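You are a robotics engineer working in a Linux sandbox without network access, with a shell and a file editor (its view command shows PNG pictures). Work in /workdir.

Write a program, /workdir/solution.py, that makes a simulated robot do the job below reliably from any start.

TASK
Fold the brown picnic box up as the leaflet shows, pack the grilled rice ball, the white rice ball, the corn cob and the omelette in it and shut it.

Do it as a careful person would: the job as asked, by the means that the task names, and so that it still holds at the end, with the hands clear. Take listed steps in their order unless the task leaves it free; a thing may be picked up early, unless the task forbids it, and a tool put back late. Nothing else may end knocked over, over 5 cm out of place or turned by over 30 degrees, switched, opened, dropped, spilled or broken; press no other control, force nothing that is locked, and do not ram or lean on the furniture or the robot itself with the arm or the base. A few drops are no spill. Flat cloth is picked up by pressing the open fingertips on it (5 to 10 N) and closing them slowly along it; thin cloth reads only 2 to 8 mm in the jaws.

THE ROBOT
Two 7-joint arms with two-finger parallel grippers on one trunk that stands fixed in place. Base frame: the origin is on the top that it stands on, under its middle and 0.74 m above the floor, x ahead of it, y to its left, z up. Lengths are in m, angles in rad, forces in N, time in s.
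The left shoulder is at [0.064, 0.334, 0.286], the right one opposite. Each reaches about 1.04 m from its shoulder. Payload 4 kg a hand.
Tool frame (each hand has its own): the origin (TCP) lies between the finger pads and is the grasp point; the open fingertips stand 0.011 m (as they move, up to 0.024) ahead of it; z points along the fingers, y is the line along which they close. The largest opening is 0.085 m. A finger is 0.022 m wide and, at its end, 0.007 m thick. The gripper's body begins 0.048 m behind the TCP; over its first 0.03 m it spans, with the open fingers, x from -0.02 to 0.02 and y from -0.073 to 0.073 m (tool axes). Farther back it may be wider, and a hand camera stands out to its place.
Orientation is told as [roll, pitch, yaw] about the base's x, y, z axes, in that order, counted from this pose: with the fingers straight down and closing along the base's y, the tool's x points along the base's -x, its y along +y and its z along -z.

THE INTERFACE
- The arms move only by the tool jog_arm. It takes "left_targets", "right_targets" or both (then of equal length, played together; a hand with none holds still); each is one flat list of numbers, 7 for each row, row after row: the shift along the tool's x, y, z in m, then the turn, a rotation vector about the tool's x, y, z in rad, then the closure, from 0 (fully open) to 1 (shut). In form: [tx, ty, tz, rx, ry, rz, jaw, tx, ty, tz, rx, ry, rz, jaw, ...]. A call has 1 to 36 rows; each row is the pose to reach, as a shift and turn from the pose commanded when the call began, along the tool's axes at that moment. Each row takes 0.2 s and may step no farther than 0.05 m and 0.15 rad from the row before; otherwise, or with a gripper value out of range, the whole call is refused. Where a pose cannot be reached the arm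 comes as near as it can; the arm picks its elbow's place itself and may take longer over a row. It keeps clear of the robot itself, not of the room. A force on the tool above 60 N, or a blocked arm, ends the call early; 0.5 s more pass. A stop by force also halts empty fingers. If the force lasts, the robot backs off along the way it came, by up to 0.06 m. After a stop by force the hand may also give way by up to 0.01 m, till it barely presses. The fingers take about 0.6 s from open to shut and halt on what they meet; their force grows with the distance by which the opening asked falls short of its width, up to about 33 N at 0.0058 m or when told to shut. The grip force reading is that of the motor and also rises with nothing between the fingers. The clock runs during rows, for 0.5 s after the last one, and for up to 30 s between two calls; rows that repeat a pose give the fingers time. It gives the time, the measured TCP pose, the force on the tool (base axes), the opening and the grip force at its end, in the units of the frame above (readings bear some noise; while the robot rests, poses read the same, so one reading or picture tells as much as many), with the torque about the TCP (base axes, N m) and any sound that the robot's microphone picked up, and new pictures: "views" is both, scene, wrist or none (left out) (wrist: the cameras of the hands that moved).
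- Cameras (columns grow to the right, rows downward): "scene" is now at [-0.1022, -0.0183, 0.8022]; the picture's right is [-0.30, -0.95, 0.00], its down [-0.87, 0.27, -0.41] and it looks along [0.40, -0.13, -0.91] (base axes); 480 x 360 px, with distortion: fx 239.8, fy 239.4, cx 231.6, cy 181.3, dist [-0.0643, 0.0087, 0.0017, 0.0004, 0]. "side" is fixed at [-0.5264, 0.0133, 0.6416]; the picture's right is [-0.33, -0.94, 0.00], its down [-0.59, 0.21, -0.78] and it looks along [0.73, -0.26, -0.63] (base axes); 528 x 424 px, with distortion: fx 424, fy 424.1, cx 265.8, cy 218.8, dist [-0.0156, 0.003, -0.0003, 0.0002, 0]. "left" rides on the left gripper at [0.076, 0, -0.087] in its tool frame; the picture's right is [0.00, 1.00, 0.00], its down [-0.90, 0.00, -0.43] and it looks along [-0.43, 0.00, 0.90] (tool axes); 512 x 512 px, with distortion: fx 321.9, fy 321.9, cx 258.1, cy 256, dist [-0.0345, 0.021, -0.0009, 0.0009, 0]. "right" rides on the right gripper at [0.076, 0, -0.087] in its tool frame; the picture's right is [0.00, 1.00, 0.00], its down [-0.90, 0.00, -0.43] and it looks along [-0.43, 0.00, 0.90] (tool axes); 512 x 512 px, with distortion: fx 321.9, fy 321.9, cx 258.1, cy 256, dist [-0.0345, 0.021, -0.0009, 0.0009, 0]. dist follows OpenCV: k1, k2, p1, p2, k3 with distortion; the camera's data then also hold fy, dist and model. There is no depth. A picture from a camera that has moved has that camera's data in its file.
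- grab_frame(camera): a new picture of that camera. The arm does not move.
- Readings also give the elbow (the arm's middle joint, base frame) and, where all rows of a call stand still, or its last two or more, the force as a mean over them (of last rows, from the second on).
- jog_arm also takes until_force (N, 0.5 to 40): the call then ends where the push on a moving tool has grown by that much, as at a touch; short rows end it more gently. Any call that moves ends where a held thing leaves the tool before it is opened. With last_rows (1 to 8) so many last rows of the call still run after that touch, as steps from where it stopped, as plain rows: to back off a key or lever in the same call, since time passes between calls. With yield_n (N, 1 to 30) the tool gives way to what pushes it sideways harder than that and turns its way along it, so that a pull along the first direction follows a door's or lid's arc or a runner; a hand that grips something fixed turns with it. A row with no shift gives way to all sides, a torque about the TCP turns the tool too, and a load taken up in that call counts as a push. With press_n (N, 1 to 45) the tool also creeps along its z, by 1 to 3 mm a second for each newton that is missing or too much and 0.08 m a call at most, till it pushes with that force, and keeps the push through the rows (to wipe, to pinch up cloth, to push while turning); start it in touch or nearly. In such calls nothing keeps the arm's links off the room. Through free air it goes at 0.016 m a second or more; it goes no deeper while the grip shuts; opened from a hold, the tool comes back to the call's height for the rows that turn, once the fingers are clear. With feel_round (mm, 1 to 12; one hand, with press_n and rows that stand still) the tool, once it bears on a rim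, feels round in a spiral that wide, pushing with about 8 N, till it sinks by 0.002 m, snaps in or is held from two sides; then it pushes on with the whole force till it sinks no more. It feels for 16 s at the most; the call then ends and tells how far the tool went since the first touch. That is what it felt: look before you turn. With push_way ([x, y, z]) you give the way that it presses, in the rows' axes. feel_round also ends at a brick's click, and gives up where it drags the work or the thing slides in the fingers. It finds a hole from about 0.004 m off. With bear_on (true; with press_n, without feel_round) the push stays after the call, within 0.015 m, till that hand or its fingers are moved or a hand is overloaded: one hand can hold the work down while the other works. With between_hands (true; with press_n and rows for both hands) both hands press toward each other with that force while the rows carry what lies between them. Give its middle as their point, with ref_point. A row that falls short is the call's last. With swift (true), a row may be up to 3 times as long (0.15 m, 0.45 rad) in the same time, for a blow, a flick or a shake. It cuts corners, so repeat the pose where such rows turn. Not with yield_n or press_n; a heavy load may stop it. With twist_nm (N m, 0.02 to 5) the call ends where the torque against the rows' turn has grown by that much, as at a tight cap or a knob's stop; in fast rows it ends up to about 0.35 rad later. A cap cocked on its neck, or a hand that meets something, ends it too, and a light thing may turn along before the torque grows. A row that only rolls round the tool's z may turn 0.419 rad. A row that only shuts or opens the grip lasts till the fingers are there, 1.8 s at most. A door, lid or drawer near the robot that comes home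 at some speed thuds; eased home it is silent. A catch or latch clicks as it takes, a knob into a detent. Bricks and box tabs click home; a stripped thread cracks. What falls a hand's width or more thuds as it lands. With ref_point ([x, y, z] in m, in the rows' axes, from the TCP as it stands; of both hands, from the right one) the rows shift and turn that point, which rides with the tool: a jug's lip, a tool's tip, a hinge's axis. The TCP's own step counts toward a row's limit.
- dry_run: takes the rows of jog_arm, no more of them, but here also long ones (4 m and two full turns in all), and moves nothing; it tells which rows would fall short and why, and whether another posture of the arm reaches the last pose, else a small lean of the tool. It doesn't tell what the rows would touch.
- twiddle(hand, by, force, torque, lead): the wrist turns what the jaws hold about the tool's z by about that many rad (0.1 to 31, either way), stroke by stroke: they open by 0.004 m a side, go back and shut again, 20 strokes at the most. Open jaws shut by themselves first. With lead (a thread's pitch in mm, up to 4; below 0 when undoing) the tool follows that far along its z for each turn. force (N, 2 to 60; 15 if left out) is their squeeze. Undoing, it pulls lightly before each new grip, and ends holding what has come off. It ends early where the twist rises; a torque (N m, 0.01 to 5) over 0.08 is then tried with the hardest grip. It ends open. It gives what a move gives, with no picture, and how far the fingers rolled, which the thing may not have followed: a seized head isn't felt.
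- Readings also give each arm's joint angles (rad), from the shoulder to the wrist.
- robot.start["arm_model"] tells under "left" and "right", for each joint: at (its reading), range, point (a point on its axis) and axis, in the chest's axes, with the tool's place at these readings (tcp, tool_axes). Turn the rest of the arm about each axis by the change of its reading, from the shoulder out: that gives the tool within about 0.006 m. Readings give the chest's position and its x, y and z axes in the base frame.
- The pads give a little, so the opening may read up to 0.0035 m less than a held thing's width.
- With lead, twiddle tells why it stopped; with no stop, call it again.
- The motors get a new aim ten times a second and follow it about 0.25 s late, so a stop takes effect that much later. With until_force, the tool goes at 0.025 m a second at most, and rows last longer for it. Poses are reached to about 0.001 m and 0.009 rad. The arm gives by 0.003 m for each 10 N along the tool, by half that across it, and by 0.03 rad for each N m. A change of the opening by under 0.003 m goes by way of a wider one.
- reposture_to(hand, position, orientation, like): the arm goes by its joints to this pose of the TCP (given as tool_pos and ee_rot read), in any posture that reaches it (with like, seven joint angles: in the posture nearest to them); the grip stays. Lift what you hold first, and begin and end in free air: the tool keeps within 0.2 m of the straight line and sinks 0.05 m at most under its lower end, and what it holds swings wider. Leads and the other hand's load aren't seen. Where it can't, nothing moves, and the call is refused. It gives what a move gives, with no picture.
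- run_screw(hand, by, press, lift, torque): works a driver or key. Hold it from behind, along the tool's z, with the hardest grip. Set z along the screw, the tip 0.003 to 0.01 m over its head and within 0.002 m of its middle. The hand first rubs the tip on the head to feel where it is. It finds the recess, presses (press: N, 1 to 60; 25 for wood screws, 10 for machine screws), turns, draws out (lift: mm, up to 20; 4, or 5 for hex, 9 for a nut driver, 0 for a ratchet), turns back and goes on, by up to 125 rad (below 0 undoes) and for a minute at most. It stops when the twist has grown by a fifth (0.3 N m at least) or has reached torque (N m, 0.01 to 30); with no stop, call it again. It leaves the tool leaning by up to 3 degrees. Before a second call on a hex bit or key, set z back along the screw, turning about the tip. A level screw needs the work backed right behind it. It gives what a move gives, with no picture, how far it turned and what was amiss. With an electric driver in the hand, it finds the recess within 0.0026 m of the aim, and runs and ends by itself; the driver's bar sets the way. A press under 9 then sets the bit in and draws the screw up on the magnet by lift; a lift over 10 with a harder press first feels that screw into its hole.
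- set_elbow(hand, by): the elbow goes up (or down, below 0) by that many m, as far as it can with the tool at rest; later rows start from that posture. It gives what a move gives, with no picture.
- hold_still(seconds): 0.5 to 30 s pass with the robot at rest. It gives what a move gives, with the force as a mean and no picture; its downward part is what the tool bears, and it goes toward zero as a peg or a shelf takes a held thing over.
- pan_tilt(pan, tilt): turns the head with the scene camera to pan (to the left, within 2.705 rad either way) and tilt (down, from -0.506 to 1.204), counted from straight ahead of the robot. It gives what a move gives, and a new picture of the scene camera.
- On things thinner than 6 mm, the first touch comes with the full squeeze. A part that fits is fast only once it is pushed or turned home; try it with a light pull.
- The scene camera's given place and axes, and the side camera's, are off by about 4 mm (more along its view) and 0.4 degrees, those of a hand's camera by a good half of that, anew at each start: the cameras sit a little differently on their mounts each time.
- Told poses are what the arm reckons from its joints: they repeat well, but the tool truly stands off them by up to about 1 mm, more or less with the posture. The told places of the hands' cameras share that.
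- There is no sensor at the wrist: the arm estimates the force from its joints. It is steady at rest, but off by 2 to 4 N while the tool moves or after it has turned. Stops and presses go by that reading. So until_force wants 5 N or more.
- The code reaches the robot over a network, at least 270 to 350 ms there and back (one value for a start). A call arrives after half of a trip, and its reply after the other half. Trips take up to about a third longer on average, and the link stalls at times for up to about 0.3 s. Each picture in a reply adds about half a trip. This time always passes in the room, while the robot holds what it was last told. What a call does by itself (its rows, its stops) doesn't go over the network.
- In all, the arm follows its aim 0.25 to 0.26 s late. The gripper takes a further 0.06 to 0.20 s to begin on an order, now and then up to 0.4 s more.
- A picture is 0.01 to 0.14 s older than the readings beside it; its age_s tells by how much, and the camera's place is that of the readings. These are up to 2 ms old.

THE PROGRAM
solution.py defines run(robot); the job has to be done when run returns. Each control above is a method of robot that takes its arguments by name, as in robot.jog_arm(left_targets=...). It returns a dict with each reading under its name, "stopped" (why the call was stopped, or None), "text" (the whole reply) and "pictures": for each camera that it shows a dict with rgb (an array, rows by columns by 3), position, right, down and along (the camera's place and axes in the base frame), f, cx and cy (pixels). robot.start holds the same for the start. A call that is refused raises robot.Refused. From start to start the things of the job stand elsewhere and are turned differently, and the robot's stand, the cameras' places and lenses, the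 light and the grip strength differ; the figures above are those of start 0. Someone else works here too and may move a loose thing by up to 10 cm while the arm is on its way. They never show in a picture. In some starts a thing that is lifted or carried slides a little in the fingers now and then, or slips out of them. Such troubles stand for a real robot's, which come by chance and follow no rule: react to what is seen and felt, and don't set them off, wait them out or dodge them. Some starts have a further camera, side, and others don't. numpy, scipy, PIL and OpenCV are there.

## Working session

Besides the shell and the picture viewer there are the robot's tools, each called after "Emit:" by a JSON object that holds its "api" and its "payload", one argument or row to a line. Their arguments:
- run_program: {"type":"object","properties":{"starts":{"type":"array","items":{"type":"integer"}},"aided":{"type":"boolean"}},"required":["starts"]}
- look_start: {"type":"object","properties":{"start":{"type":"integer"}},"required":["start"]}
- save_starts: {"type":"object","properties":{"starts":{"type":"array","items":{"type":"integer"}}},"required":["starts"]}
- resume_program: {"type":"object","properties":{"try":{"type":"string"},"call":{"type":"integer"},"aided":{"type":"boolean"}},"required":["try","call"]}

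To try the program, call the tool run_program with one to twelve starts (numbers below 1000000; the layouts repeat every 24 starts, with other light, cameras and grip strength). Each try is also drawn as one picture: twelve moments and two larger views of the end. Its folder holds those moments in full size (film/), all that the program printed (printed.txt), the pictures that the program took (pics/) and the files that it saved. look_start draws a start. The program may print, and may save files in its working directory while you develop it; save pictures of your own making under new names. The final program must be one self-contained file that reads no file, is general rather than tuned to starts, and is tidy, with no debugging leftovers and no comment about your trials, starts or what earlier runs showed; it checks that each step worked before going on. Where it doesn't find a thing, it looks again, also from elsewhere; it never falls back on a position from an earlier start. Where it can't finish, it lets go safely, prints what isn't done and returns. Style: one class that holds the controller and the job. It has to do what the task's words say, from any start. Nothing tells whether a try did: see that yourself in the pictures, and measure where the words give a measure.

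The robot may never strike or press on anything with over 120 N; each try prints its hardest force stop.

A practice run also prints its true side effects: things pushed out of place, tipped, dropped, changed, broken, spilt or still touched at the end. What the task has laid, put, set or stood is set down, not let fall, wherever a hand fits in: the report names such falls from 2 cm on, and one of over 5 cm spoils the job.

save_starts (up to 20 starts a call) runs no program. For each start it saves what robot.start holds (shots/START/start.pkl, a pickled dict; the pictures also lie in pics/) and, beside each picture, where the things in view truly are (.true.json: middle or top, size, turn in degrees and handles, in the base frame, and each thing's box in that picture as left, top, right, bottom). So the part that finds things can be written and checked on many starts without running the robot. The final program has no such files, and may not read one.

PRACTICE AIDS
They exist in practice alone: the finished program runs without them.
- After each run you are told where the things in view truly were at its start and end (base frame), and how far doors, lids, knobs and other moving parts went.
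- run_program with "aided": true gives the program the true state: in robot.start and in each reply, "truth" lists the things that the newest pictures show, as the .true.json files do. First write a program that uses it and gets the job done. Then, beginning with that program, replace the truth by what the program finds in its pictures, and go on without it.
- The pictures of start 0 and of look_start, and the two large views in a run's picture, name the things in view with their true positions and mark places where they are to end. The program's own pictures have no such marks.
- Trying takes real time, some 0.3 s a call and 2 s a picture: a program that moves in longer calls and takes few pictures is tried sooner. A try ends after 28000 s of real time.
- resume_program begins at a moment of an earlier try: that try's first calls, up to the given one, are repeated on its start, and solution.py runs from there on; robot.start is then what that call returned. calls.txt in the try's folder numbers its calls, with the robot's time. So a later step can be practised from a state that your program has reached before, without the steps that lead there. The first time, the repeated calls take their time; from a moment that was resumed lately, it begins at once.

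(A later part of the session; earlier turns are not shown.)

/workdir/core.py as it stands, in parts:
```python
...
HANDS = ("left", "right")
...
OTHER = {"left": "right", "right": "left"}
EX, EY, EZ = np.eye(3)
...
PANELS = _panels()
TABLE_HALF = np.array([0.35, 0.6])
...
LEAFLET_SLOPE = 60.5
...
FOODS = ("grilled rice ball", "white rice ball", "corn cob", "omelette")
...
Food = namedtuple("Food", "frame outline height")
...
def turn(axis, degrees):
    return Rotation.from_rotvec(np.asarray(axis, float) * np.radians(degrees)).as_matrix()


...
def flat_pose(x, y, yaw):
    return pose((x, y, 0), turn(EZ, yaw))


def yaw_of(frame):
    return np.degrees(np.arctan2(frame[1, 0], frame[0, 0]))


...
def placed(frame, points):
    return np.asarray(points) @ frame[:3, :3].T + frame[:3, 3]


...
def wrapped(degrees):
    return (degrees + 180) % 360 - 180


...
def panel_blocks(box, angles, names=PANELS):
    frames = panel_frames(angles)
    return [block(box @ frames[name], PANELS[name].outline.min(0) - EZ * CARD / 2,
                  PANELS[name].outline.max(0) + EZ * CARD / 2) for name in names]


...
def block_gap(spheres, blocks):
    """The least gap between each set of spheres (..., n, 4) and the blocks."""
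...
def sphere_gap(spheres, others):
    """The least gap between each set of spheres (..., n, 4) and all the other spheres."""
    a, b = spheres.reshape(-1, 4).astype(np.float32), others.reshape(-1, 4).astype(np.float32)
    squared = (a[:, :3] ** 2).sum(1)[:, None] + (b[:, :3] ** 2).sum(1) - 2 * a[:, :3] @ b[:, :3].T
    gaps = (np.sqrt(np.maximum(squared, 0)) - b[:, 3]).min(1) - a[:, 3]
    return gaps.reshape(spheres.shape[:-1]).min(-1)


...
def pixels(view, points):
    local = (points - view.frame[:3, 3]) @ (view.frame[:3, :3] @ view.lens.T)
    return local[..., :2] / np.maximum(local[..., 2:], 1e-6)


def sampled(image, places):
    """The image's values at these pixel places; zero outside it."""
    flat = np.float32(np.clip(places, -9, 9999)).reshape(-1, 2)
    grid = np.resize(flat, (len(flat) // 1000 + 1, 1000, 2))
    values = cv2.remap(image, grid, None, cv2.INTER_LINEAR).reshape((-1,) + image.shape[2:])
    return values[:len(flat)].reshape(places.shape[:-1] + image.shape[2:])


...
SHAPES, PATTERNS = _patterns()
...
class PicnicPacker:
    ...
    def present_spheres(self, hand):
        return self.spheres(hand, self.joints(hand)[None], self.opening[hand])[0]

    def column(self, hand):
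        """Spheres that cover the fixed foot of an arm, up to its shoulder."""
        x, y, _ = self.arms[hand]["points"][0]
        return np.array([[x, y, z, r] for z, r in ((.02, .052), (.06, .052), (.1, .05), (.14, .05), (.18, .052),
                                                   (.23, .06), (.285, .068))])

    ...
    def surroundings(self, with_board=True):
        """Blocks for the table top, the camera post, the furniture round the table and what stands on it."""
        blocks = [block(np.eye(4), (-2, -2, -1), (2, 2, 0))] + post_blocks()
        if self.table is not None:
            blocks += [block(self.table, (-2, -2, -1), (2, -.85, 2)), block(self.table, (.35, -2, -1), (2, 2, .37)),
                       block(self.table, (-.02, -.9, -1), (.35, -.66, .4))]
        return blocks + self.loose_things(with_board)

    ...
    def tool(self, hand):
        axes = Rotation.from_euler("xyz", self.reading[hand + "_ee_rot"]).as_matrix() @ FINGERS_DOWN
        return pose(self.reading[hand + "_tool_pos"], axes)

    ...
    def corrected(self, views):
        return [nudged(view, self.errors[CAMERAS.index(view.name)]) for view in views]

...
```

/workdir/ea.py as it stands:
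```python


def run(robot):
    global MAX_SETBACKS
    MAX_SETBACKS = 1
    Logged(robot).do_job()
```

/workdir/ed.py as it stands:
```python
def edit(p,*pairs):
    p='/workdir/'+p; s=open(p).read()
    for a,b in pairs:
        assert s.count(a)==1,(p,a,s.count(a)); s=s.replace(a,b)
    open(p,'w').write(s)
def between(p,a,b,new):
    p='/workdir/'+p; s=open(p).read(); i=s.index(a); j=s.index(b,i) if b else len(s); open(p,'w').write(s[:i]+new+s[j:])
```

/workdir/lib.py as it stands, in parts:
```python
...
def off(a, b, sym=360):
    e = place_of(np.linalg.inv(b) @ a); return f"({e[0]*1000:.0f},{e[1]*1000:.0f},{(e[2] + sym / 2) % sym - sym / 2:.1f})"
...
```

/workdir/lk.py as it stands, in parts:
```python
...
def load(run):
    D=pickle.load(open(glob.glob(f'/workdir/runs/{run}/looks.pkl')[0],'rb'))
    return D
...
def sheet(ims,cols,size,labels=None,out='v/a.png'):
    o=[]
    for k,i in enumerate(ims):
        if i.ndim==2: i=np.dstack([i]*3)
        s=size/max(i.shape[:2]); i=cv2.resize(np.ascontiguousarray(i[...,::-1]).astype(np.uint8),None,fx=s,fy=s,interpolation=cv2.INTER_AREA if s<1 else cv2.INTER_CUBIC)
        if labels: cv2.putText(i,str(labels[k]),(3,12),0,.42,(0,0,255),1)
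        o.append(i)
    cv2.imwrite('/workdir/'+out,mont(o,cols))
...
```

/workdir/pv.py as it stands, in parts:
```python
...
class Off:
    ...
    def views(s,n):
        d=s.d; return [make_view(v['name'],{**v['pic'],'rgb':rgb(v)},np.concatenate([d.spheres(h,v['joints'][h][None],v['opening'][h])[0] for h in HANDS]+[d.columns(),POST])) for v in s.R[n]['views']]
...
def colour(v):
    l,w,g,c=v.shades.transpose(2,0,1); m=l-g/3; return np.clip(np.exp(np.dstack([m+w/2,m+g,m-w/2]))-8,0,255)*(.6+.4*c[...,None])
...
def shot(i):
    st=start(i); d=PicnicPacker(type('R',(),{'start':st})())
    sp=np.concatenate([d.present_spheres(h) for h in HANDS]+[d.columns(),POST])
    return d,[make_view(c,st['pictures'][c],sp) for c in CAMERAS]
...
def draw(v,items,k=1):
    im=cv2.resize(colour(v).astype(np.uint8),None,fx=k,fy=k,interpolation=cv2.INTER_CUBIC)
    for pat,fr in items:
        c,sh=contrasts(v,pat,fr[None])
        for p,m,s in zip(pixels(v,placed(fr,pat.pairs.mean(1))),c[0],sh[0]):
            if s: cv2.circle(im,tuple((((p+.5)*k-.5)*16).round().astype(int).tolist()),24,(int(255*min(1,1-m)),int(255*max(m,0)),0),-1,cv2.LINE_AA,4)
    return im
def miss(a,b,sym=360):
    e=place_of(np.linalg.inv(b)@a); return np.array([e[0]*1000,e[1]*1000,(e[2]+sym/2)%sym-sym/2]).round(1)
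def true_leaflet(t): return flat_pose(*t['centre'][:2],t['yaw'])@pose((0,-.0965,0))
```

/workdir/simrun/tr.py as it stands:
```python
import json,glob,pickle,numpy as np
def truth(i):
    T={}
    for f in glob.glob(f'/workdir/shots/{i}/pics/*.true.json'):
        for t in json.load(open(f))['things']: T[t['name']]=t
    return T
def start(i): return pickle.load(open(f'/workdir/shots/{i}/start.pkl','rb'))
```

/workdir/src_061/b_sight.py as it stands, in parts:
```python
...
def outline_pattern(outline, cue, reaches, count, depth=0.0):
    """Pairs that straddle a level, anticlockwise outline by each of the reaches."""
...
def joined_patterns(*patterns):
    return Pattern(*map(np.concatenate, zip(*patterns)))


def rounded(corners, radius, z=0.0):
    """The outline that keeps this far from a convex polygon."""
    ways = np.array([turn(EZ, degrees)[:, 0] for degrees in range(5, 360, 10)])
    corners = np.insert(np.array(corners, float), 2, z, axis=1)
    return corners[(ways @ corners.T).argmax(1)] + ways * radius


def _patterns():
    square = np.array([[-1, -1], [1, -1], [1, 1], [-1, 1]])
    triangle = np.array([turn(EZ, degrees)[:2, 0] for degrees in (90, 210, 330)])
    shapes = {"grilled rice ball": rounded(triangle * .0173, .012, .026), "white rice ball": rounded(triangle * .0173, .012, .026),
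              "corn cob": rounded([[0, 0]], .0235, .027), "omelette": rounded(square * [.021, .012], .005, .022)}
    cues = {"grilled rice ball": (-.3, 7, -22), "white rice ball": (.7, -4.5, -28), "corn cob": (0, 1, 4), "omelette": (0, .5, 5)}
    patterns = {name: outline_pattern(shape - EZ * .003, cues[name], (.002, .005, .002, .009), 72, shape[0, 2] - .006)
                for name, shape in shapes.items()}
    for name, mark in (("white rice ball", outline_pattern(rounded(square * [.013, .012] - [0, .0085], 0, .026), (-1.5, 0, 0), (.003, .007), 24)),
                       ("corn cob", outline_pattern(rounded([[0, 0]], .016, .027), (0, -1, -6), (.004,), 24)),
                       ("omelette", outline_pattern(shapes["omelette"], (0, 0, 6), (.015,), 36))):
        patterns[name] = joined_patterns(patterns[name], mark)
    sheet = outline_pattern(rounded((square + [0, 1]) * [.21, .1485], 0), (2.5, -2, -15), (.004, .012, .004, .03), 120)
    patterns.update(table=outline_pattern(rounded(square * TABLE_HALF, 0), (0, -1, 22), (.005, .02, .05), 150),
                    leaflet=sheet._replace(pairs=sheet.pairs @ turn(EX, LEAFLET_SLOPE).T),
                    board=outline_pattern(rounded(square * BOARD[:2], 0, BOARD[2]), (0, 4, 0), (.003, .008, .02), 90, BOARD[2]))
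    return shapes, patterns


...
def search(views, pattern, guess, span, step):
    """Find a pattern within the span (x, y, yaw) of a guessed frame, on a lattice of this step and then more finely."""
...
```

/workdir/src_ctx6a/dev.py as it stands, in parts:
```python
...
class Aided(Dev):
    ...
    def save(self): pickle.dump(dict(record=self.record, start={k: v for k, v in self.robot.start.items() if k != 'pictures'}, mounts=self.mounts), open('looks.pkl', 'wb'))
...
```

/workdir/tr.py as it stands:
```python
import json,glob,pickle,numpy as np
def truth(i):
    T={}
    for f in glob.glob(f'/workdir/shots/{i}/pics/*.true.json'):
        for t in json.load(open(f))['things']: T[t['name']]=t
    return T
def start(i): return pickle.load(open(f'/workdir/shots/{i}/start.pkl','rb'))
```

```bash
cd /workdir && export OMP_NUM_THREADS=1 OPENBLAS_NUM_THREADS=1 && cat > ta.py <<'E'
from pv import *
class Tr(Off):
    def __init__(s,run):
        super().__init__(run); s.T={t['n']:t for t in pickle.load(open(f'runs/{run}/trace.pkl','rb'))}; s.S=pickle.load(open(f'runs/{run}/states.pkl','rb'))
    def at(s,n):
        d=s.d; k=max(k for k in s.S if k<=n); d.__dict__.update(copy.deepcopy(s.S[k])); d.foods,d.packed=({a:Food(*f) for a,f in x.items()} for x in (d.foods,d.packed))
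        m=max(m for m in s.T if m<=n and 'left_joint angles' in s.T[m].get('out',{})); d.reading=s.T[m]['out']
        if s.T[n]['box'] is not None: d.box=s.T[n]['box']
        d.opening={h:min(d.reading[h+'_gripper_width'],.085) for h in HANDS}; d.aim={h:d.tool(h) for h in HANDS}; return d
    def gaps(s,n,h):
        d=s.at(n); sp=d.present_spheres(h); B=d.surroundings(); names=['table','bracket','head','pole','wall','counter','shelf']; G=[]
        for i,b in enumerate(B):
            g=block_gap(sp[:,None],[b]); G.append((g.min(),names[i] if i<len(names) else f'b{i}',g.argmin()))
        for nm,b in zip(PANELS,panel_blocks(d.box,d.angles)):
            g=block_gap(sp[:,None],[b]); G.append((g.min(),nm,g.argmin()))
        for nm,o in (('other',d.present_spheres(OTHER[h])),('ocol',d.column(OTHER[h]))):
            g=sphere_gap(sp[:,None],o); G.append((g.min(),nm+str(sphere_gap(o[:,None],sp).argmin()),g.argmin()))
        g=sphere_gap(sp[:-11,None],d.column(h)); G.append((g.min(),'owncol',g.argmin()))
        return ' '.join(f"{nm}:{g*1000:.0f}@{k}" for g,nm,k in sorted(G)[:3])
    def show(s,a,b,h):
        for n in range(a,b+1):
            t=s.T[n]; o=t.get('out',{})
            if h+'_tool_pos' not in o:
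                if 'out' not in t: print(n,t['k'],'REFUSED',t['a'].get('hand'),np.round(t['a'].get('like',0),2))
                continue
            print(n,t['k'][:4],t['a'].get('hand',''.join(k[0] for k in t['a'] if 'targets' in k))[:1],t['who'][1][:9],np.round(o[h+'_tool_pos'],3),'F',np.round(o[h+'_ft_force']),'w%.0f'%(o[h+'_gripper_width']*1e3),s.gaps(n,h),(o.get('stopped') or '')[:20], ('dq%.2f'%np.abs(np.array(t['a']['like'])-o[t['a']['hand']+'_joint angles']).max()) if 'like' in t['a'] else '')
if __name__=='__main__':
    import sys; X=Tr(sys.argv[1])
    for r in sys.argv[3:]: X.show(*map(int,r.split('-')),sys.argv[2])
E
python3 ta.py 063_start7 left 48-57; python3 ta.py 063_start32 right 534-537 614-615 678-679 252-270 757-760
```

```text
49 jog_ l set_openi [0.34  0.616 0.389] F [-1.  3.  3.] w0 other27:98@17 counter:226@7 head:248@22  
50 repo r <genexpr> [0.34  0.616 0.389] F [-1.  1.  3.] w0 other27:44@17 counter:226@7 head:248@22  dq0.00
51 repo r <genexpr> [0.34  0.616 0.389] F [0. 0. 4.] w0 other27:70@17 counter:226@7 head:248@22  dq0.01
52 repo l <genexpr> [0.428 0.461 0.279] F [1. 2. 2.] w0 other27:78@17 counter:90@16 table:254@1  dq0.02
53 repo l <genexpr> [0.427 0.285 0.188] F [-1.  2.  3.] w0 counter:54@16 other27:75@17 table:163@0  dq0.00
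54 repo l <genexpr> [0.404 0.206 0.174] F [-0.  7. 12.] w0 other15:70@17 counter:81@13 table:149@0 stopped (left hand): dq0.72
55 jog_ l free_hand [0.404 0.206 0.175] F [1. 4. 6.] w0 other15:70@17 counter:82@13 table:150@0  
56 jog_ l set_openi [0.403 0.206 0.176] F [-1.  4.  6.] w16 other15:70@17 counter:82@13 table:150@0  
57 jog_ l lift [0.403 0.205 0.224] F [0. 2. 3.] w16 other27:69@17 counter:82@13 table:198@0  
534 jog_ r ease_to [ 0.537 -0.231  0.036] F [-0.  0.  0.] w70 b12:-3@0 b10:10@0 table:22@0  
535 jog_ r play [ 0.538 -0.232  0.042] F [-0.  1. -1.] w46 b12:-12@0 b10:12@0 table:24@0  
536 jog_ r play [ 0.537 -0.231  0.104] F [ 0.  1. -1.] w46 b12:47@0 b11:66@0 b10:74@0  
537 jog_ r play [ 0.29  -0.102  0.109] F [0. 0. 1.] w46 b8:66@14 b7:69@14 table:87@0 stopped in row 18 (r 
614 jog_ r play [ 0.583 -0.162  0.104] F [-1.  0. -4.] w49 b11:48@1 b10:74@1 table:86@1  
615 jog_ r play [ 0.319 -0.057  0.107] F [ 2. -4. -4.] w51 b7:-9@1 b8:-4@7 b9:88@0 stopped in row 16 (r 
678 jog_ r play [ 0.578 -0.167  0.103] F [-1. -1. -1.] w49 b11:49@0 b10:75@0 table:87@0  
679 jog_ r play [ 0.31  -0.069  0.111] F [-1. -2. -3.] w49 b7:-2@1 b8:-1@7 b9:92@0 stopped in row 17 (r 
253 jog_ r set_openi [-0.135  0.283  0.11 ] F [ 0.  0. -1.] w0 right side:32@0 right front ear:47@0 other18:63@26  
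254 repo l <genexpr> [-0.135  0.283  0.11 ] F [ 0.  0. -0.] w0 right side:32@0 right front ear:47@0 other18:67@26  dq0.12
255 repo l <genexpr> [-0.135  0.282  0.11 ] F [ 0.  0. -0.] w0 right side:32@0 right front ear:47@0 other18:71@26  dq0.06
256 repo l <genexpr> [-0.135  0.282  0.11 ] F [ 1.  0. -0.] w0 right side:32@0 right front ear:47@0 pole:72@23  dq0.01
257 repo l <genexpr> [-0.135  0.283  0.11 ] F [-0.  0. -0.] w0 right side:32@0 right front ear:47@0 other18:59@27  dq0.04
258 reposture_to REFUSED left [-2.68  0.84  1.15  1.87 -0.58  1.19  2.64]
259 reposture_to REFUSED left [-2.68  0.84  1.15  1.87 -0.58  1.19  2.64]
260 reposture_to REFUSED left [-2.68  0.84  1.15  1.87 -0.58  1.19  2.64]
261 repo l <genexpr> [-0.135  0.282  0.11 ] F [-1.  0.  0.] w0 right side:32@0 right front ear:47@0 pole:72@23  dq0.01
262 repo l <genexpr> [-0.135  0.283  0.11 ] F [-0.  0. -0.] w0 right side:32@0 right front ear:46@1 pole:72@23  dq0.01
263 repo l <genexpr> [-0.135  0.283  0.11 ] F [-0.  0. -0.] w0 right side:31@0 right front ear:46@1 pole:72@23  dq0.01
264 repo l <genexpr> [-0.135  0.282  0.11 ] F [-0. -0.  0.] w0 right side:31@0 right front ear:46@1 pole:72@23  dq0.10
265 repo l <genexpr> [-0.135  0.283  0.11 ] F [-0. -0.  0.] w0 right side:31@0 right front ear:46@1 other18:64@26  dq0.03
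266 repo l <genexpr> [-0.135  0.282  0.11 ] F [-0. -0.  0.] w0 right side:31@0 right front ear:46@1 pole:72@23  dq0.01
267 repo l <genexpr> [-0.135  0.282  0.11 ] F [-1. -1.  0.] w0 right side:31@0 right front ear:46@1 pole:72@23  dq0.02
268 repo l <genexpr> [-0.135  0.283  0.11 ] F [ 0. -0.  0.] w0 right side:31@0 right front ear:46@0 pole:72@23  dq0.04
269 repo l <genexpr> [-0.135  0.283  0.11 ] F [-0. -0.  0.] w0 right side:31@0 right front ear:46@0 other18:66@27  dq0.05
270 reposture_to REFUSED left [-2.68  0.84  1.15  1.87 -0.58  1.19  2.64]
757 jog_ r play [ 0.059 -0.012  0.103] F [ 2. -0. -3.] w49 bracket:-12@1 pole:5@16 table:86@0  
758 hold  pack [ 0.06  -0.012  0.104] F [ 2.  1. -3.] w49 bracket:-12@1 pole:6@16 table:87@0  
759 jog_ r put_back [ 0.582 -0.174  0.103] F [ 1. -0. -2.] w49 b11:47@1 b10:73@1 table:85@1  
760 jog_ r put_back [ 0.583 -0.174  0.04 ] F [-1. -1.  2.] w49 b11:-12@0 b10:10@1 table:22@1 stopped in row 3 (ri 
```

```bash
cd /workdir && export OMP_NUM_THREADS=1 OPENBLAS_NUM_THREADS=1 && head -24 runs/063_start7/log.txt | cut -c1-170; grep -H "leaflet(" runs/063*/log.txt | sed 's/table.*leaflet/leaflet/; s/board([^)]*)//; s/runs.063_//; s/.log.txt//' | cut -c1-150 | grep -v "start46:#[6-9]"; python3 - <<'E'
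from pv import *
O=Off('063_start7'); V=[v for v in O.views(0) if v.name=='scene']; r=O.R[0]
S=pickle.load(open('runs/063_start7/states.pkl','rb')); L=S[min(S)]['leaflet']
sheet([draw(v,[(PATTERNS['leaflet'],L),(PATTERNS['table'],S[min(S)]['table'])]) for v in V],2,640)
E
```

```text
#0 SURVEY
#19   r0 loose lrssss m0.69 s395 d2.0 moved(-5,0,0.7) err(-1,-2,-0.0) 
#22   r1 grb ok m0.96 sh1.00 z12 err(0,2,-1.7) tilt 0
#22   r1 wrb ok m0.84 sh1.00 z12 err(-3,1,-1.8) tilt 0
#22   r1 cc ok m0.85 sh1.00 z12 err(-2,1,-0.0) tilt 0
#22   r1 omele ok m0.84 sh1.00 z12 err(-2,4,0.5) tilt 0
#22   table(251.2,200.0,-1.1) leaflet(600.9,-143.9,-90.5) board(283.5,-205.7,9.2) errs (444,267,-5.5) (-0,0,0.2)
#22 SHIFT 10 to (257.5,233.3,-1.6) t201
#32   r2 FIRM sr m0.64 s52 d1.4 moved(0,-0,-0.1) err(-1,-2,-0.1) 
#36   r3 loose sr m0.73 s95 d2.9 moved(-32,2,2.6) err(-0,-0,0.1) 
#43   r4 FIRM sr m0.74 s36 d1.4 moved(0,-0,-0.1) err(-0,-0,0.0) 
#48   r5 loose slr m0.65 s114 d2.1 moved(-64,-31,6.8) err(-2,0,0.1) 
#48 RS 1.0 l(157,-65)z(0.1,0.5)x(1.0,-0.0) r(-55,-70)z(0.3,-0.2)x(0.0,1.0) at(178.7,190.1,5.2) t281
#54 TROUBLE the left arm did not arrive (stopped (left hand): the force on the tool passed its limit at 67 N (the readings are from after the stop); the commanded pose is
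#60 SURVEY
#82   r6 loose lrssss m0.74 s402 d1.4 moved(-8,-2,-2.3) err(-1,-2,0.1) 
#85   r7 grb ok m0.98 sh1.00 z12 err(-1,1,0.2) tilt 0
#85   r7 wrb ok m0.87 sh1.00 z12 err(-3,0,3.2) tilt 0
#85   r7 cc ok m0.85 sh1.00 z12 err(-2,0,-0.0) tilt 0
#85   r7 omele ok m0.83 sh1.00 z12 err(-2,3,0.5) tilt 0
#85   table(253.8,207.5,0.2) leaflet(330.3,221.8,-96.2) board(284.3,-206.8,9.2) errs (1,0,0.8) (0,-1,0.2)
#85 SHIFT 4 to (86.8,145.3,2.9) t453
#94   r8 FIRM sr m0.67 s29 d1.4 moved(0,-0,0.0) err(-1,-2,0.1) 
#101   r9 loose sr m0.74 s58 d3.8 / rsr m0.77 s196 d2.2 moved(29,15,-2.2) err(0,-1,0.2) 
start10:#18   leaflet(361.0,252.8,-97.3)  errs (2,2,0.7) (1,-0,-0.5)
start26:#19   leaflet(289.2,61.1,-45.0)  errs (-1,6,-1.0) (2,2,-0.6)
start29:#18   leaflet(414.0,-133.6,-47.9)  errs (-0,1,-0.9) (-0,-3,0.3)
start32:#18   leaflet(247.0,39.5,-55.7)  errs (-4,8,-1.8) (-2,-2,0.4)
start32:#574   leaflet(195.3,107.1,-60.1)  errs (-89,6,-6.1) (-2,-2,0.2)
start32:#650   leaflet(198.6,94.4,-61.7)  errs (7,2,-3.7) (-2,-3,0.1)
start32:#714   leaflet(176.4,90.8,-67.2)  errs (-12,-14,-7.2) (-2,-2,0.2)
start33:#21   leaflet(-159.0,-13.3,51.2)   (3,2,0.1)
start33:#567   leaflet(-158.0,-6.6,52.8)  errs (-0,8,-0.2) (1,2,0.4)
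start37:#18   leaflet(316.2,-56.0,-50.3)  errs (-3,9,-2.3) (1,7,0.0)
start38:#19   leaflet(318.6,-93.1,-95.5)  errs (-6,6,-1.5) (0,-4,-0.7)
start39:#20   leaflet(258.7,-13.3,-41.3)  errs (-3,5,-1.3) (-1,-2,-0.3)
start46:#19   leaflet(216.4,-21.0,-46.9)  errs (4,1,0.1) (3,1,0.3)
start7:#22   leaflet(600.9,-143.9,-90.5)  errs (444,267,-5.5) (-0,0,0.2)
start7:#85   leaflet(330.3,221.8,-96.2)  errs (1,0,0.8) (0,-1,0.2)
start7:#585   leaflet(336.7,225.3,-97.3)  errs (-3,6,-0.3) (1,0,0.2)
```

View /workdir/v/a.png

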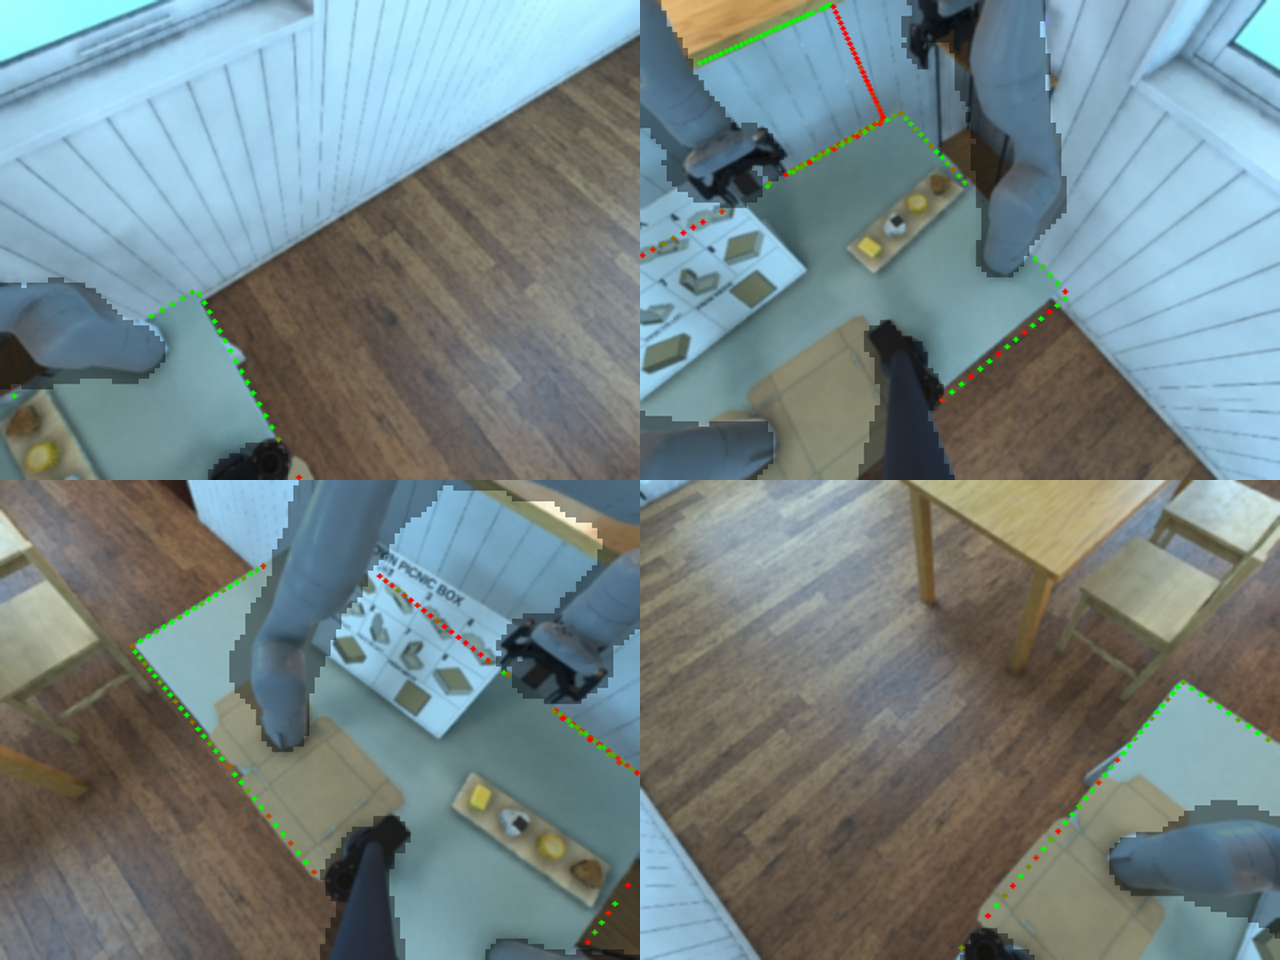

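```bash
cd /workdir && export OMP_NUM_THREADS=1 OPENBLAS_NUM_THREADS=1 && cat > t20.py <<'E'
from pv import *
acc=0;w=0; ims=[]
xs,ys=np.meshgrid(np.arange(-250,250)/1000,np.arange(340,-40,-1)/1000); P=np.stack([xs,ys,0*xs],-1)@turn(EX,LEAFLET_SLOPE).T
for i in range(40):
    T=truth(i)
    if 'leaflet' not in T: continue
    d,V=shot(i); L=true_leaflet(T['leaflet']); st=start(i)
    for v in V[:1]:
        s=sampled(np.float32(np.dstack([colour(v),v.shades[...,3]])),pixels(v,placed(L,P))); m=s[...,3:]>.99
        acc=acc+s[...,:3]*m; w=w+m
        if m.mean()>.8 and len(ims)<3: ims.append(s[...,:3].astype(np.uint8))
im=cv2.resize((acc/np.maximum(w,1)).astype(np.uint8),None,fx=2,fy=2)
for x in range(-200,201,50): cv2.line(im,((x+250)*2,0),((x+250)*2,12),(255,0,0)); cv2.putText(im,str(x),((x+250)*2-12,26),0,.45,(255,0,0))
for y in range(0,301,50): cv2.line(im,(0,(340-y)*2),(12,(340-y)*2),(255,0,0)); cv2.putText(im,str(y),(14,(340-y)*2+4),0,.45,(255,0,0))
np.save('v/leaf.npy',acc/np.maximum(w,1))
side=np.vstack([cv2.resize(x,(333,253)) for x in ims]); side=cv2.resize(side,(333,760))
cv2.imwrite('v/a.png',np.hstack([im,side])[...,::-1])
E
python3 t20.py
```

```text
(no output)
```

View /workdir/v/a.png

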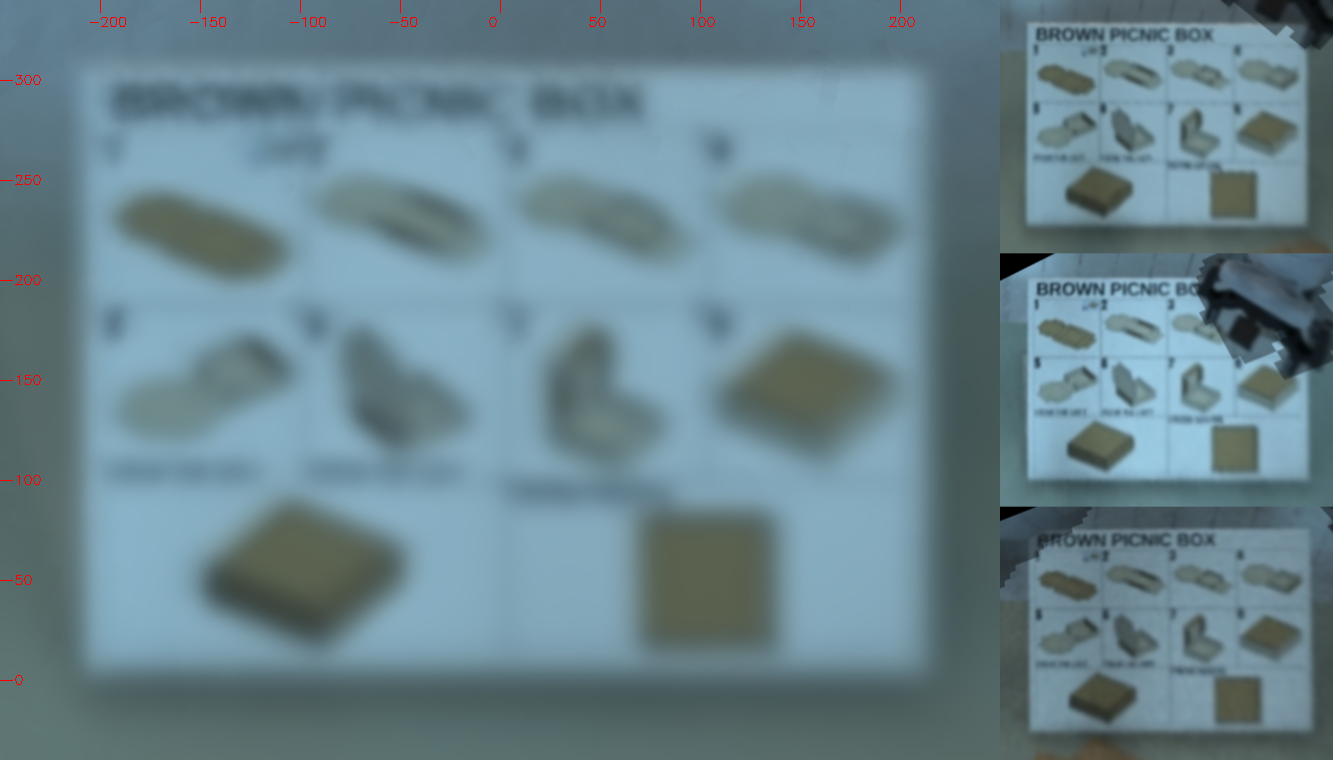

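```bash
cd /workdir && export OMP_NUM_THREADS=1 OPENBLAS_NUM_THREADS=1 && python3 - <<'E'
from ed import *
edit('src/b_sight.py',
('''    sheet = outline_pattern(rounded((square + [0, 1]) * [.21, .1485], 0), (2.5, -2, -15), (.004, .012, .004, .03), 120)
''','''    drawings = [(x, y) for x in (-.15, -.051, .049, .152) for y in (.141, .227)] + [(-.098, .054), (.103, .048)]
    sheet = joined_patterns(
        outline_pattern(rounded(square * [.21, .1485] + [0, .153], 0), (2.5, -2, -15), (.004, .012, .004, .03), 80),
        *(outline_pattern(rounded([middle], .025), (-2, 2, 0), (.023, .014), 12) for middle in drawings))
'''))
E
./mk ea.py; cat > t21.py <<'E'
from pv import *
import sys,os
for run in sys.argv[1:]:
    run=os.path.basename(run); O=Off(run); d=O.d; out=[]
    for n,r in enumerate(O.R):
        if sum(v['name']=='scene' for v in r['views'])<4: continue
        V=[v for v in O.views(n) if v.name=='scene'][:4]; t=time.time()
        f=search(V,PATTERNS['leaflet'],r['after']['table'],(*TABLE_HALF,180),(.025,.025,9))
        L=true_leaflet(r['T']['leaflet']) if 'leaflet' in r['T'] else r['after']['leaflet']
        out.append(f"{f.match:.2f}/{f.share:.2f}{off(f.frame,L)}")
    print(run,*out,round(time.time()-t,1),flush=True)
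E
(python3 t21.py runs/061* runs/063_start46 > v/o1.txt & python3 t21.py runs/063_start{7,10,2*,3*} > v/o2.txt; wait); cat v/o1.txt v/o2.txt
```

```text
061_start0 0.67/0.98(-3,-1,-1.2) 0.67/1.00(-0,-7,0.8) 7.2
061_start11 0.57/0.84(-7,68,16.9) 0.57/1.00(-8,5,0.8) 0.58/1.00(-3,1,3.2) 0.55/1.00(-12,4,0.8) 0.56/1.00(-13,5,0.7) 6.7
061_start22 0.65/0.99(2,-3,-0.0) 0.65/1.00(0,-3,-0.8) 0.66/1.00(2,-9,1.7) 0.65/1.00(0,-4,-1.0) 0.66/1.00(1,-10,0.6) 0.66/1.00(3,-10,1.4) 0.66/1.00(2,-3,-0.2) 6.1
061_start3 0.66/1.00(-4,1,0.2) 0.66/1.00(-4,0,0.3) 6.3
061_start6 0.61/0.99(-2,5,-0.6) 0.62/0.99(2,8,0.6) 6.8
063_start7 0.61/0.76(10,3,0.1) 0.62/1.00(0,7,-0.7) 0.62/1.00(-1,4,-2.0) 8.2
063_start10 0.68/0.82(10,-4,-0.5) 8.4
063_start26 0.70/0.96(-2,3,-0.5) 7.3
063_start29 0.69/0.74(-6,-6,-0.8) 8.1
063_start32 0.62/0.98(-1,-3,0.0) 0.62/0.96(0,-6,0.3) 0.61/0.99(4,-6,0.3) 0.61/0.99(1,-7,-0.6) 6.1
063_start33 0.66/1.00(3,-3,0.8) 0.68/1.00(-4,5,-1.1) 6.5
063_start37 0.58/0.77(-6,12,-0.5) 7.1
063_start38 0.61/1.00(-5,7,-0.6) 6.7
063_start39 0.68/0.85(-1,4,-0.6) 7.3Traceback (most recent call last):
  File "/workdir/t21.py", line 4, in <module>
    run=os.path.basename(run); O=Off(run); d=O.d; out=[]
                                 ~~~^^^^^
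  File "/workdir/pv.py", line 4, in __init__
    s.D=load(run); s.R=s.D['record']; st=dict(s.D['start']); st['pictures']={c:s.R[0]['views'][0]['pic'] for c in CAMERAS}
                                                                               ~~~^^^
IndexError: list index out of range
```

```bash
cd /workdir && export OMP_NUM_THREADS=1 OPENBLAS_NUM_THREADS=1 && cat > t22.py <<'E'
from pv import *
import os,glob
sq=np.array([[-1, -1], [1, -1], [1, 1], [-1, 1]]); D=[]
for run in sorted(glob.glob('runs/06[13]*')):
    try: O=Off(os.path.basename(run))
    except IndexError: continue
    for n,r in [(n,r) for n,r in enumerate(O.R) if sum(v['name']=='scene' for v in r['views'])>=4 and 'leaflet' in r['T']][-2:]:
        O.d.errors=r['after']['errors']; D.append((O.d.corrected([v for v in O.views(n) if v.name=='scene'][:4]),true_leaflet(r['T']['leaflet'])))
drawings = [(x, y) for x in (-.15, -.051, .049, .152) for y in (.141, .227)] + [(-.098, .054), (.103, .048)]
def pat(y0,h,extra,dz=0,cue=(2.5, -2, -15)):
    s=joined_patterns(outline_pattern(rounded(sq*[.21,h]+[0,y0],0),cue,(.004,.012,.004,.03),80),*(outline_pattern(rounded([m],.025),(-2,2,0),(.023,.014),12) for m in drawings),*extra)
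    return s._replace(pairs=(s.pairs+EZ*dz)@turn(EX,LEAFLET_SLOPE).T)
ex=[outline_pattern(rounded(sq*.0345+drawings[-1],0),(-2,2,0),(.004,),24)]
for name,p in dict(a=pat(.153,.1485,[]),b=pat(.153,.1485,ex),c=pat(.1485,.1485,ex,.003),d=pat(.154,.151,ex,0,(4,-2,-5))).items():
    E=np.array([miss(search(V,p,L@flat_pose(.004,-.003,1),(.02,.02,4),(.01,.01,2)).frame,L) for V,L in D]); print(name,E.mean(0),E.std(0),np.abs(E).max(0))
E
python3 t22.py
```

```text
a [-1.339  0.717 -0.394] [1.993 2.037 0.755] [4.2 4.4 1.5]
b [-1.478  1.333 -0.406] [1.996 1.774 0.519] [5.1 4.7 1.2]
c [-1.017  2.306  0.35 ] [2.006 1.232 0.364] [3.9 4.7 0.9]
d [-1.15   0.867 -0.189] [2.254 1.618 0.303] [5.1 4.4 0.7]
```

```bash
cd /workdir && export OMP_NUM_THREADS=1 OPENBLAS_NUM_THREADS=1 && sed -n '/#564 WRB/,/#657/p' runs/063_start46/log.txt | cut -c1-110; sed -n '/#531 TROU/,/#585 WRB/p' runs/063_start7/log.txt | cut -c1-110 | grep wrb;  grep -B4 -A9 TROUBLE runs/063_start33/log.txt | cut -c1-110
```

```text
#564 WRB 1.3 r(-773,64)z(0.0,0.0)x(0.6,0.8)  at(-57.3,214.0,132.0) t2131
#574   r52 wrb ok m0.89 sh1.00 z12 err(-0,-1,0.2) tilt 0
#576   r53 wrb ok m0.88 sh1.00 z12 err(0,0,1.4) tilt 0
#578   w48.6/45.9 g12
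#581 TROUBLE the right hand was stopped (stopped in row 14 (right hand): the held thing left the tool; the com
#585 SURVEY
#606   r54 loose lrssss m0.63 s341 d1.5 moved(-1,-1,-0.1) err(-1,2,-0.1) 
#612   r55 wrb NO m0.20 sh1.00 z12 err(167,-81,-14.1) tilt 0
#612   r55 wrb NO m0.62 sh0.55 z0 err(-395,161,110.3) tilt 0
#614   r56 wrb NO m0.20 sh1.00 z12 err(165,-78,-26.6) tilt 0
#614   r56 wrb NO m0.67 sh1.00 z0 err(-1,-0,-0.3) tilt 0
#616   r57 wrb NO m0.19 sh1.00 z12 err(168,-79,-30.3) tilt 0
#616   r57 wrb NO m0.34 sh1.00 z0 err(320,-325,-85.9) tilt 0
#624   r58 wrb NO m0.19 sh1.00 z12 err(168,-79,-30.3) tilt 0
#624   r58 wrb NO m0.34 sh1.00 z3 err(-573,122,35.3) tilt 0
#630   r59 wrb NO m0.19 sh1.00 z12 err(168,-79,-30.3) tilt 0
#630   r59 wrb NO m0.46 sh1.00 z0 err(469,213,-36.6) tilt 0
#632   r60 wrb NO m0.19 sh1.00 z12 err(168,-79,-30.3) tilt 0
#632   r60 wrb NO m0.45 sh0.69 z0 err(-18,265,-44.7) tilt 0
#635   r61 wrb NO m0.19 sh1.00 z12 err(168,-79,-30.3) tilt 0
#635   r61 wrb NO m0.31 sh1.00 z0 err(-17,264,-159.1) tilt 0
#639   r62 wrb NO m0.19 sh1.00 z12 err(168,-79,-30.3) tilt 0
#639   r62 wrb NO m0.33 sh1.00 z0 err(-392,315,42.8) tilt 0
#645   r63 wrb NO m0.19 sh1.00 z12 err(168,-79,-30.3) tilt 0
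#645   r63 wrb NO m0.41 sh1.00 z0 err(-275,145,-5.9) tilt 0
#650   r64 wrb NO m0.19 sh1.00 z12 err(168,-79,-30.3) tilt 0
#650   r64 wrb NO m0.37 sh1.00 z0 err(-406,164,112.2) tilt 0
#654 TROUBLE the white rice ball cannot be found
#657 SURVEY
#567   r49 wrb NO m0.38 sh1.00 z12 err(-34,-535,-135.0) tilt 0
#567   r49 wrb NO m0.38 sh1.00 z12 err(-34,-535,-135.3) tilt 0
#570   r50 wrb NO m0.38 sh1.00 z12 err(-34,-535,-135.0) tilt 0
#570   r50 wrb NO m0.70 sh1.00 z0 err(-0,-0,1.5) tilt 0
#573   r51 wrb NO m0.38 sh1.00 z12 err(-34,-535,-133.8) tilt 0
#573   r51 wrb NO m0.40 sh1.00 z12 err(-38,-534,-135.3) tilt 0
#578   r52 wrb NO m0.38 sh1.00 z12 err(-34,-535,-133.8) tilt 0
#578   r52 wrb NO m0.41 sh0.92 z0 err(161,168,13.4) tilt 0
#581   r53 wrb NO m0.38 sh1.00 z12 err(-34,-535,-133.8) tilt 0
#581   r53 wrb NO m0.36 sh1.00 z0 err(445,572,126.5) tilt 0
#585   r54 wrb NO m0.38 sh1.00 z12 err(-34,-535,-133.8) tilt 0
#585   r54 wrb ok m0.73 sh1.00 z0 err(0,2,0.3) tilt 0
#511 OMELE 1.4 r(374,-365)z(-0.2,0.2)x(0.6,-0.7)  at(-136.7,-257.0,101.7) t1981
#522   r52 omele ok m0.88 sh1.00 z12 err(1,1,0.3) tilt 0
#524   r53 omele ok m0.87 sh1.00 z12 err(0,0,0.3) tilt 0
#526   w33.1/30.0 g12
#529 TROUBLE the right hand was stopped (stopped in row 9 (right hand): the held thing left the tool; the comm
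#533 SURVEY
#562   r54 loose lrssss m0.70 s435 d1.6 moved(-0,1,-0.0) err(0,2,-0.0) ridge=88
#567   r55 omele ok m0.86 sh0.99 z12 err(2,-0,0.5) tilt 0
#567   table(-121.2,-107.5,134.8) leaflet(-158.0,-6.6,52.8) board(234.6,101.0,46.4) errs (-0,8,-0.2) (1,2,0.4)
#567 SHIFT 7 to (-53.6,-187.4,145.7) t2173
#577   r56 FIRM sl m0.76 s57 d1.3 moved(0,0,-0.0) err(-1,2,-0.3) ridge=88
#582   r57 FIRM sl m0.72 s67 d1.3 moved(-0,-0,0.0) err(0,2,-0.2) ridge=88
#582 OMELE 1.1 r(11,-370)z(0.0,0.2)x(0.0,1.0)  at(-53.6,-187.3,145.7) t2230
#592   r58 omele ok m0.91 sh1.00 z12 err(0,-0,-0.1) tilt 0
```

```bash
cd /workdir && export OMP_NUM_THREADS=1 OPENBLAS_NUM_THREADS=1 && python3 - <<'E'
from pv import *
import os,glob
seen={}
for run in sorted(glob.glob('runs/06[13]*')):
    try: O=Off(os.path.basename(run))
    except IndexError: continue
    for r in O.R[:12]:
        for n,t in r['T'].items():
            if not n.startswith('brown') and n not in FOODS+('leaflet','pale serving board'):
                seen.setdefault(n,{})[run[-7:]]=(placed(np.linalg.inv(r['after']['table']),t['centre']).round(2).tolist(),t.get('size'),round(wrapped(t.get('yaw',0)-yaw_of(r['after']['table']))))
for n,v in seen.items(): print(n,len(v),list(v.values())[:3])
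O=Off('063_start46'); ims=[]
for n in (56,):
    for v in O.views(n): ims.append(colour(v).astype(np.uint8))
O=Off('063_start7')
for n in (50,54):
    for v in O.views(n): ims.append(colour(v).astype(np.uint8))
ims.append(cv2.imread(sorted(glob.glob('runs/063_start32/film/*'))[0])[...,::-1])
ims.append(cv2.imread('shots/9/pics/000_side.png')[...,::-1]); ims.append(cv2.imread('shots/6/pics/000_side.png')[...,::-1])
sheet([cv2.resize(i,(480,440)) for i in ims],3,480)
E
```

```text
lid 10 [([0.08, -0.77, 0.34], [0.109, 0.107, 0.016], 160), ([0.07, -0.78, 0.34], [0.109, 0.107, 0.016], 159), ([0.08, -0.77, 0.34], [0.109, 0.107, 0.016], 160)]
purple wipes tub 11 [([0.08, -0.77, 0.29], [0.102, 0.102, 0.118], 160), ([0.07, -0.78, 0.29], [0.102, 0.102, 0.118], 159), ([0.09, -0.77, 0.29], [0.102, 0.102, 0.118], 161)]
wooden tissue box 2 [([0.5, 0.65, 0.41], [0.21, 0.115, 0.092], 95), ([0.49, 0.65, 0.41], [0.21, 0.115, 0.092], 95)]
```

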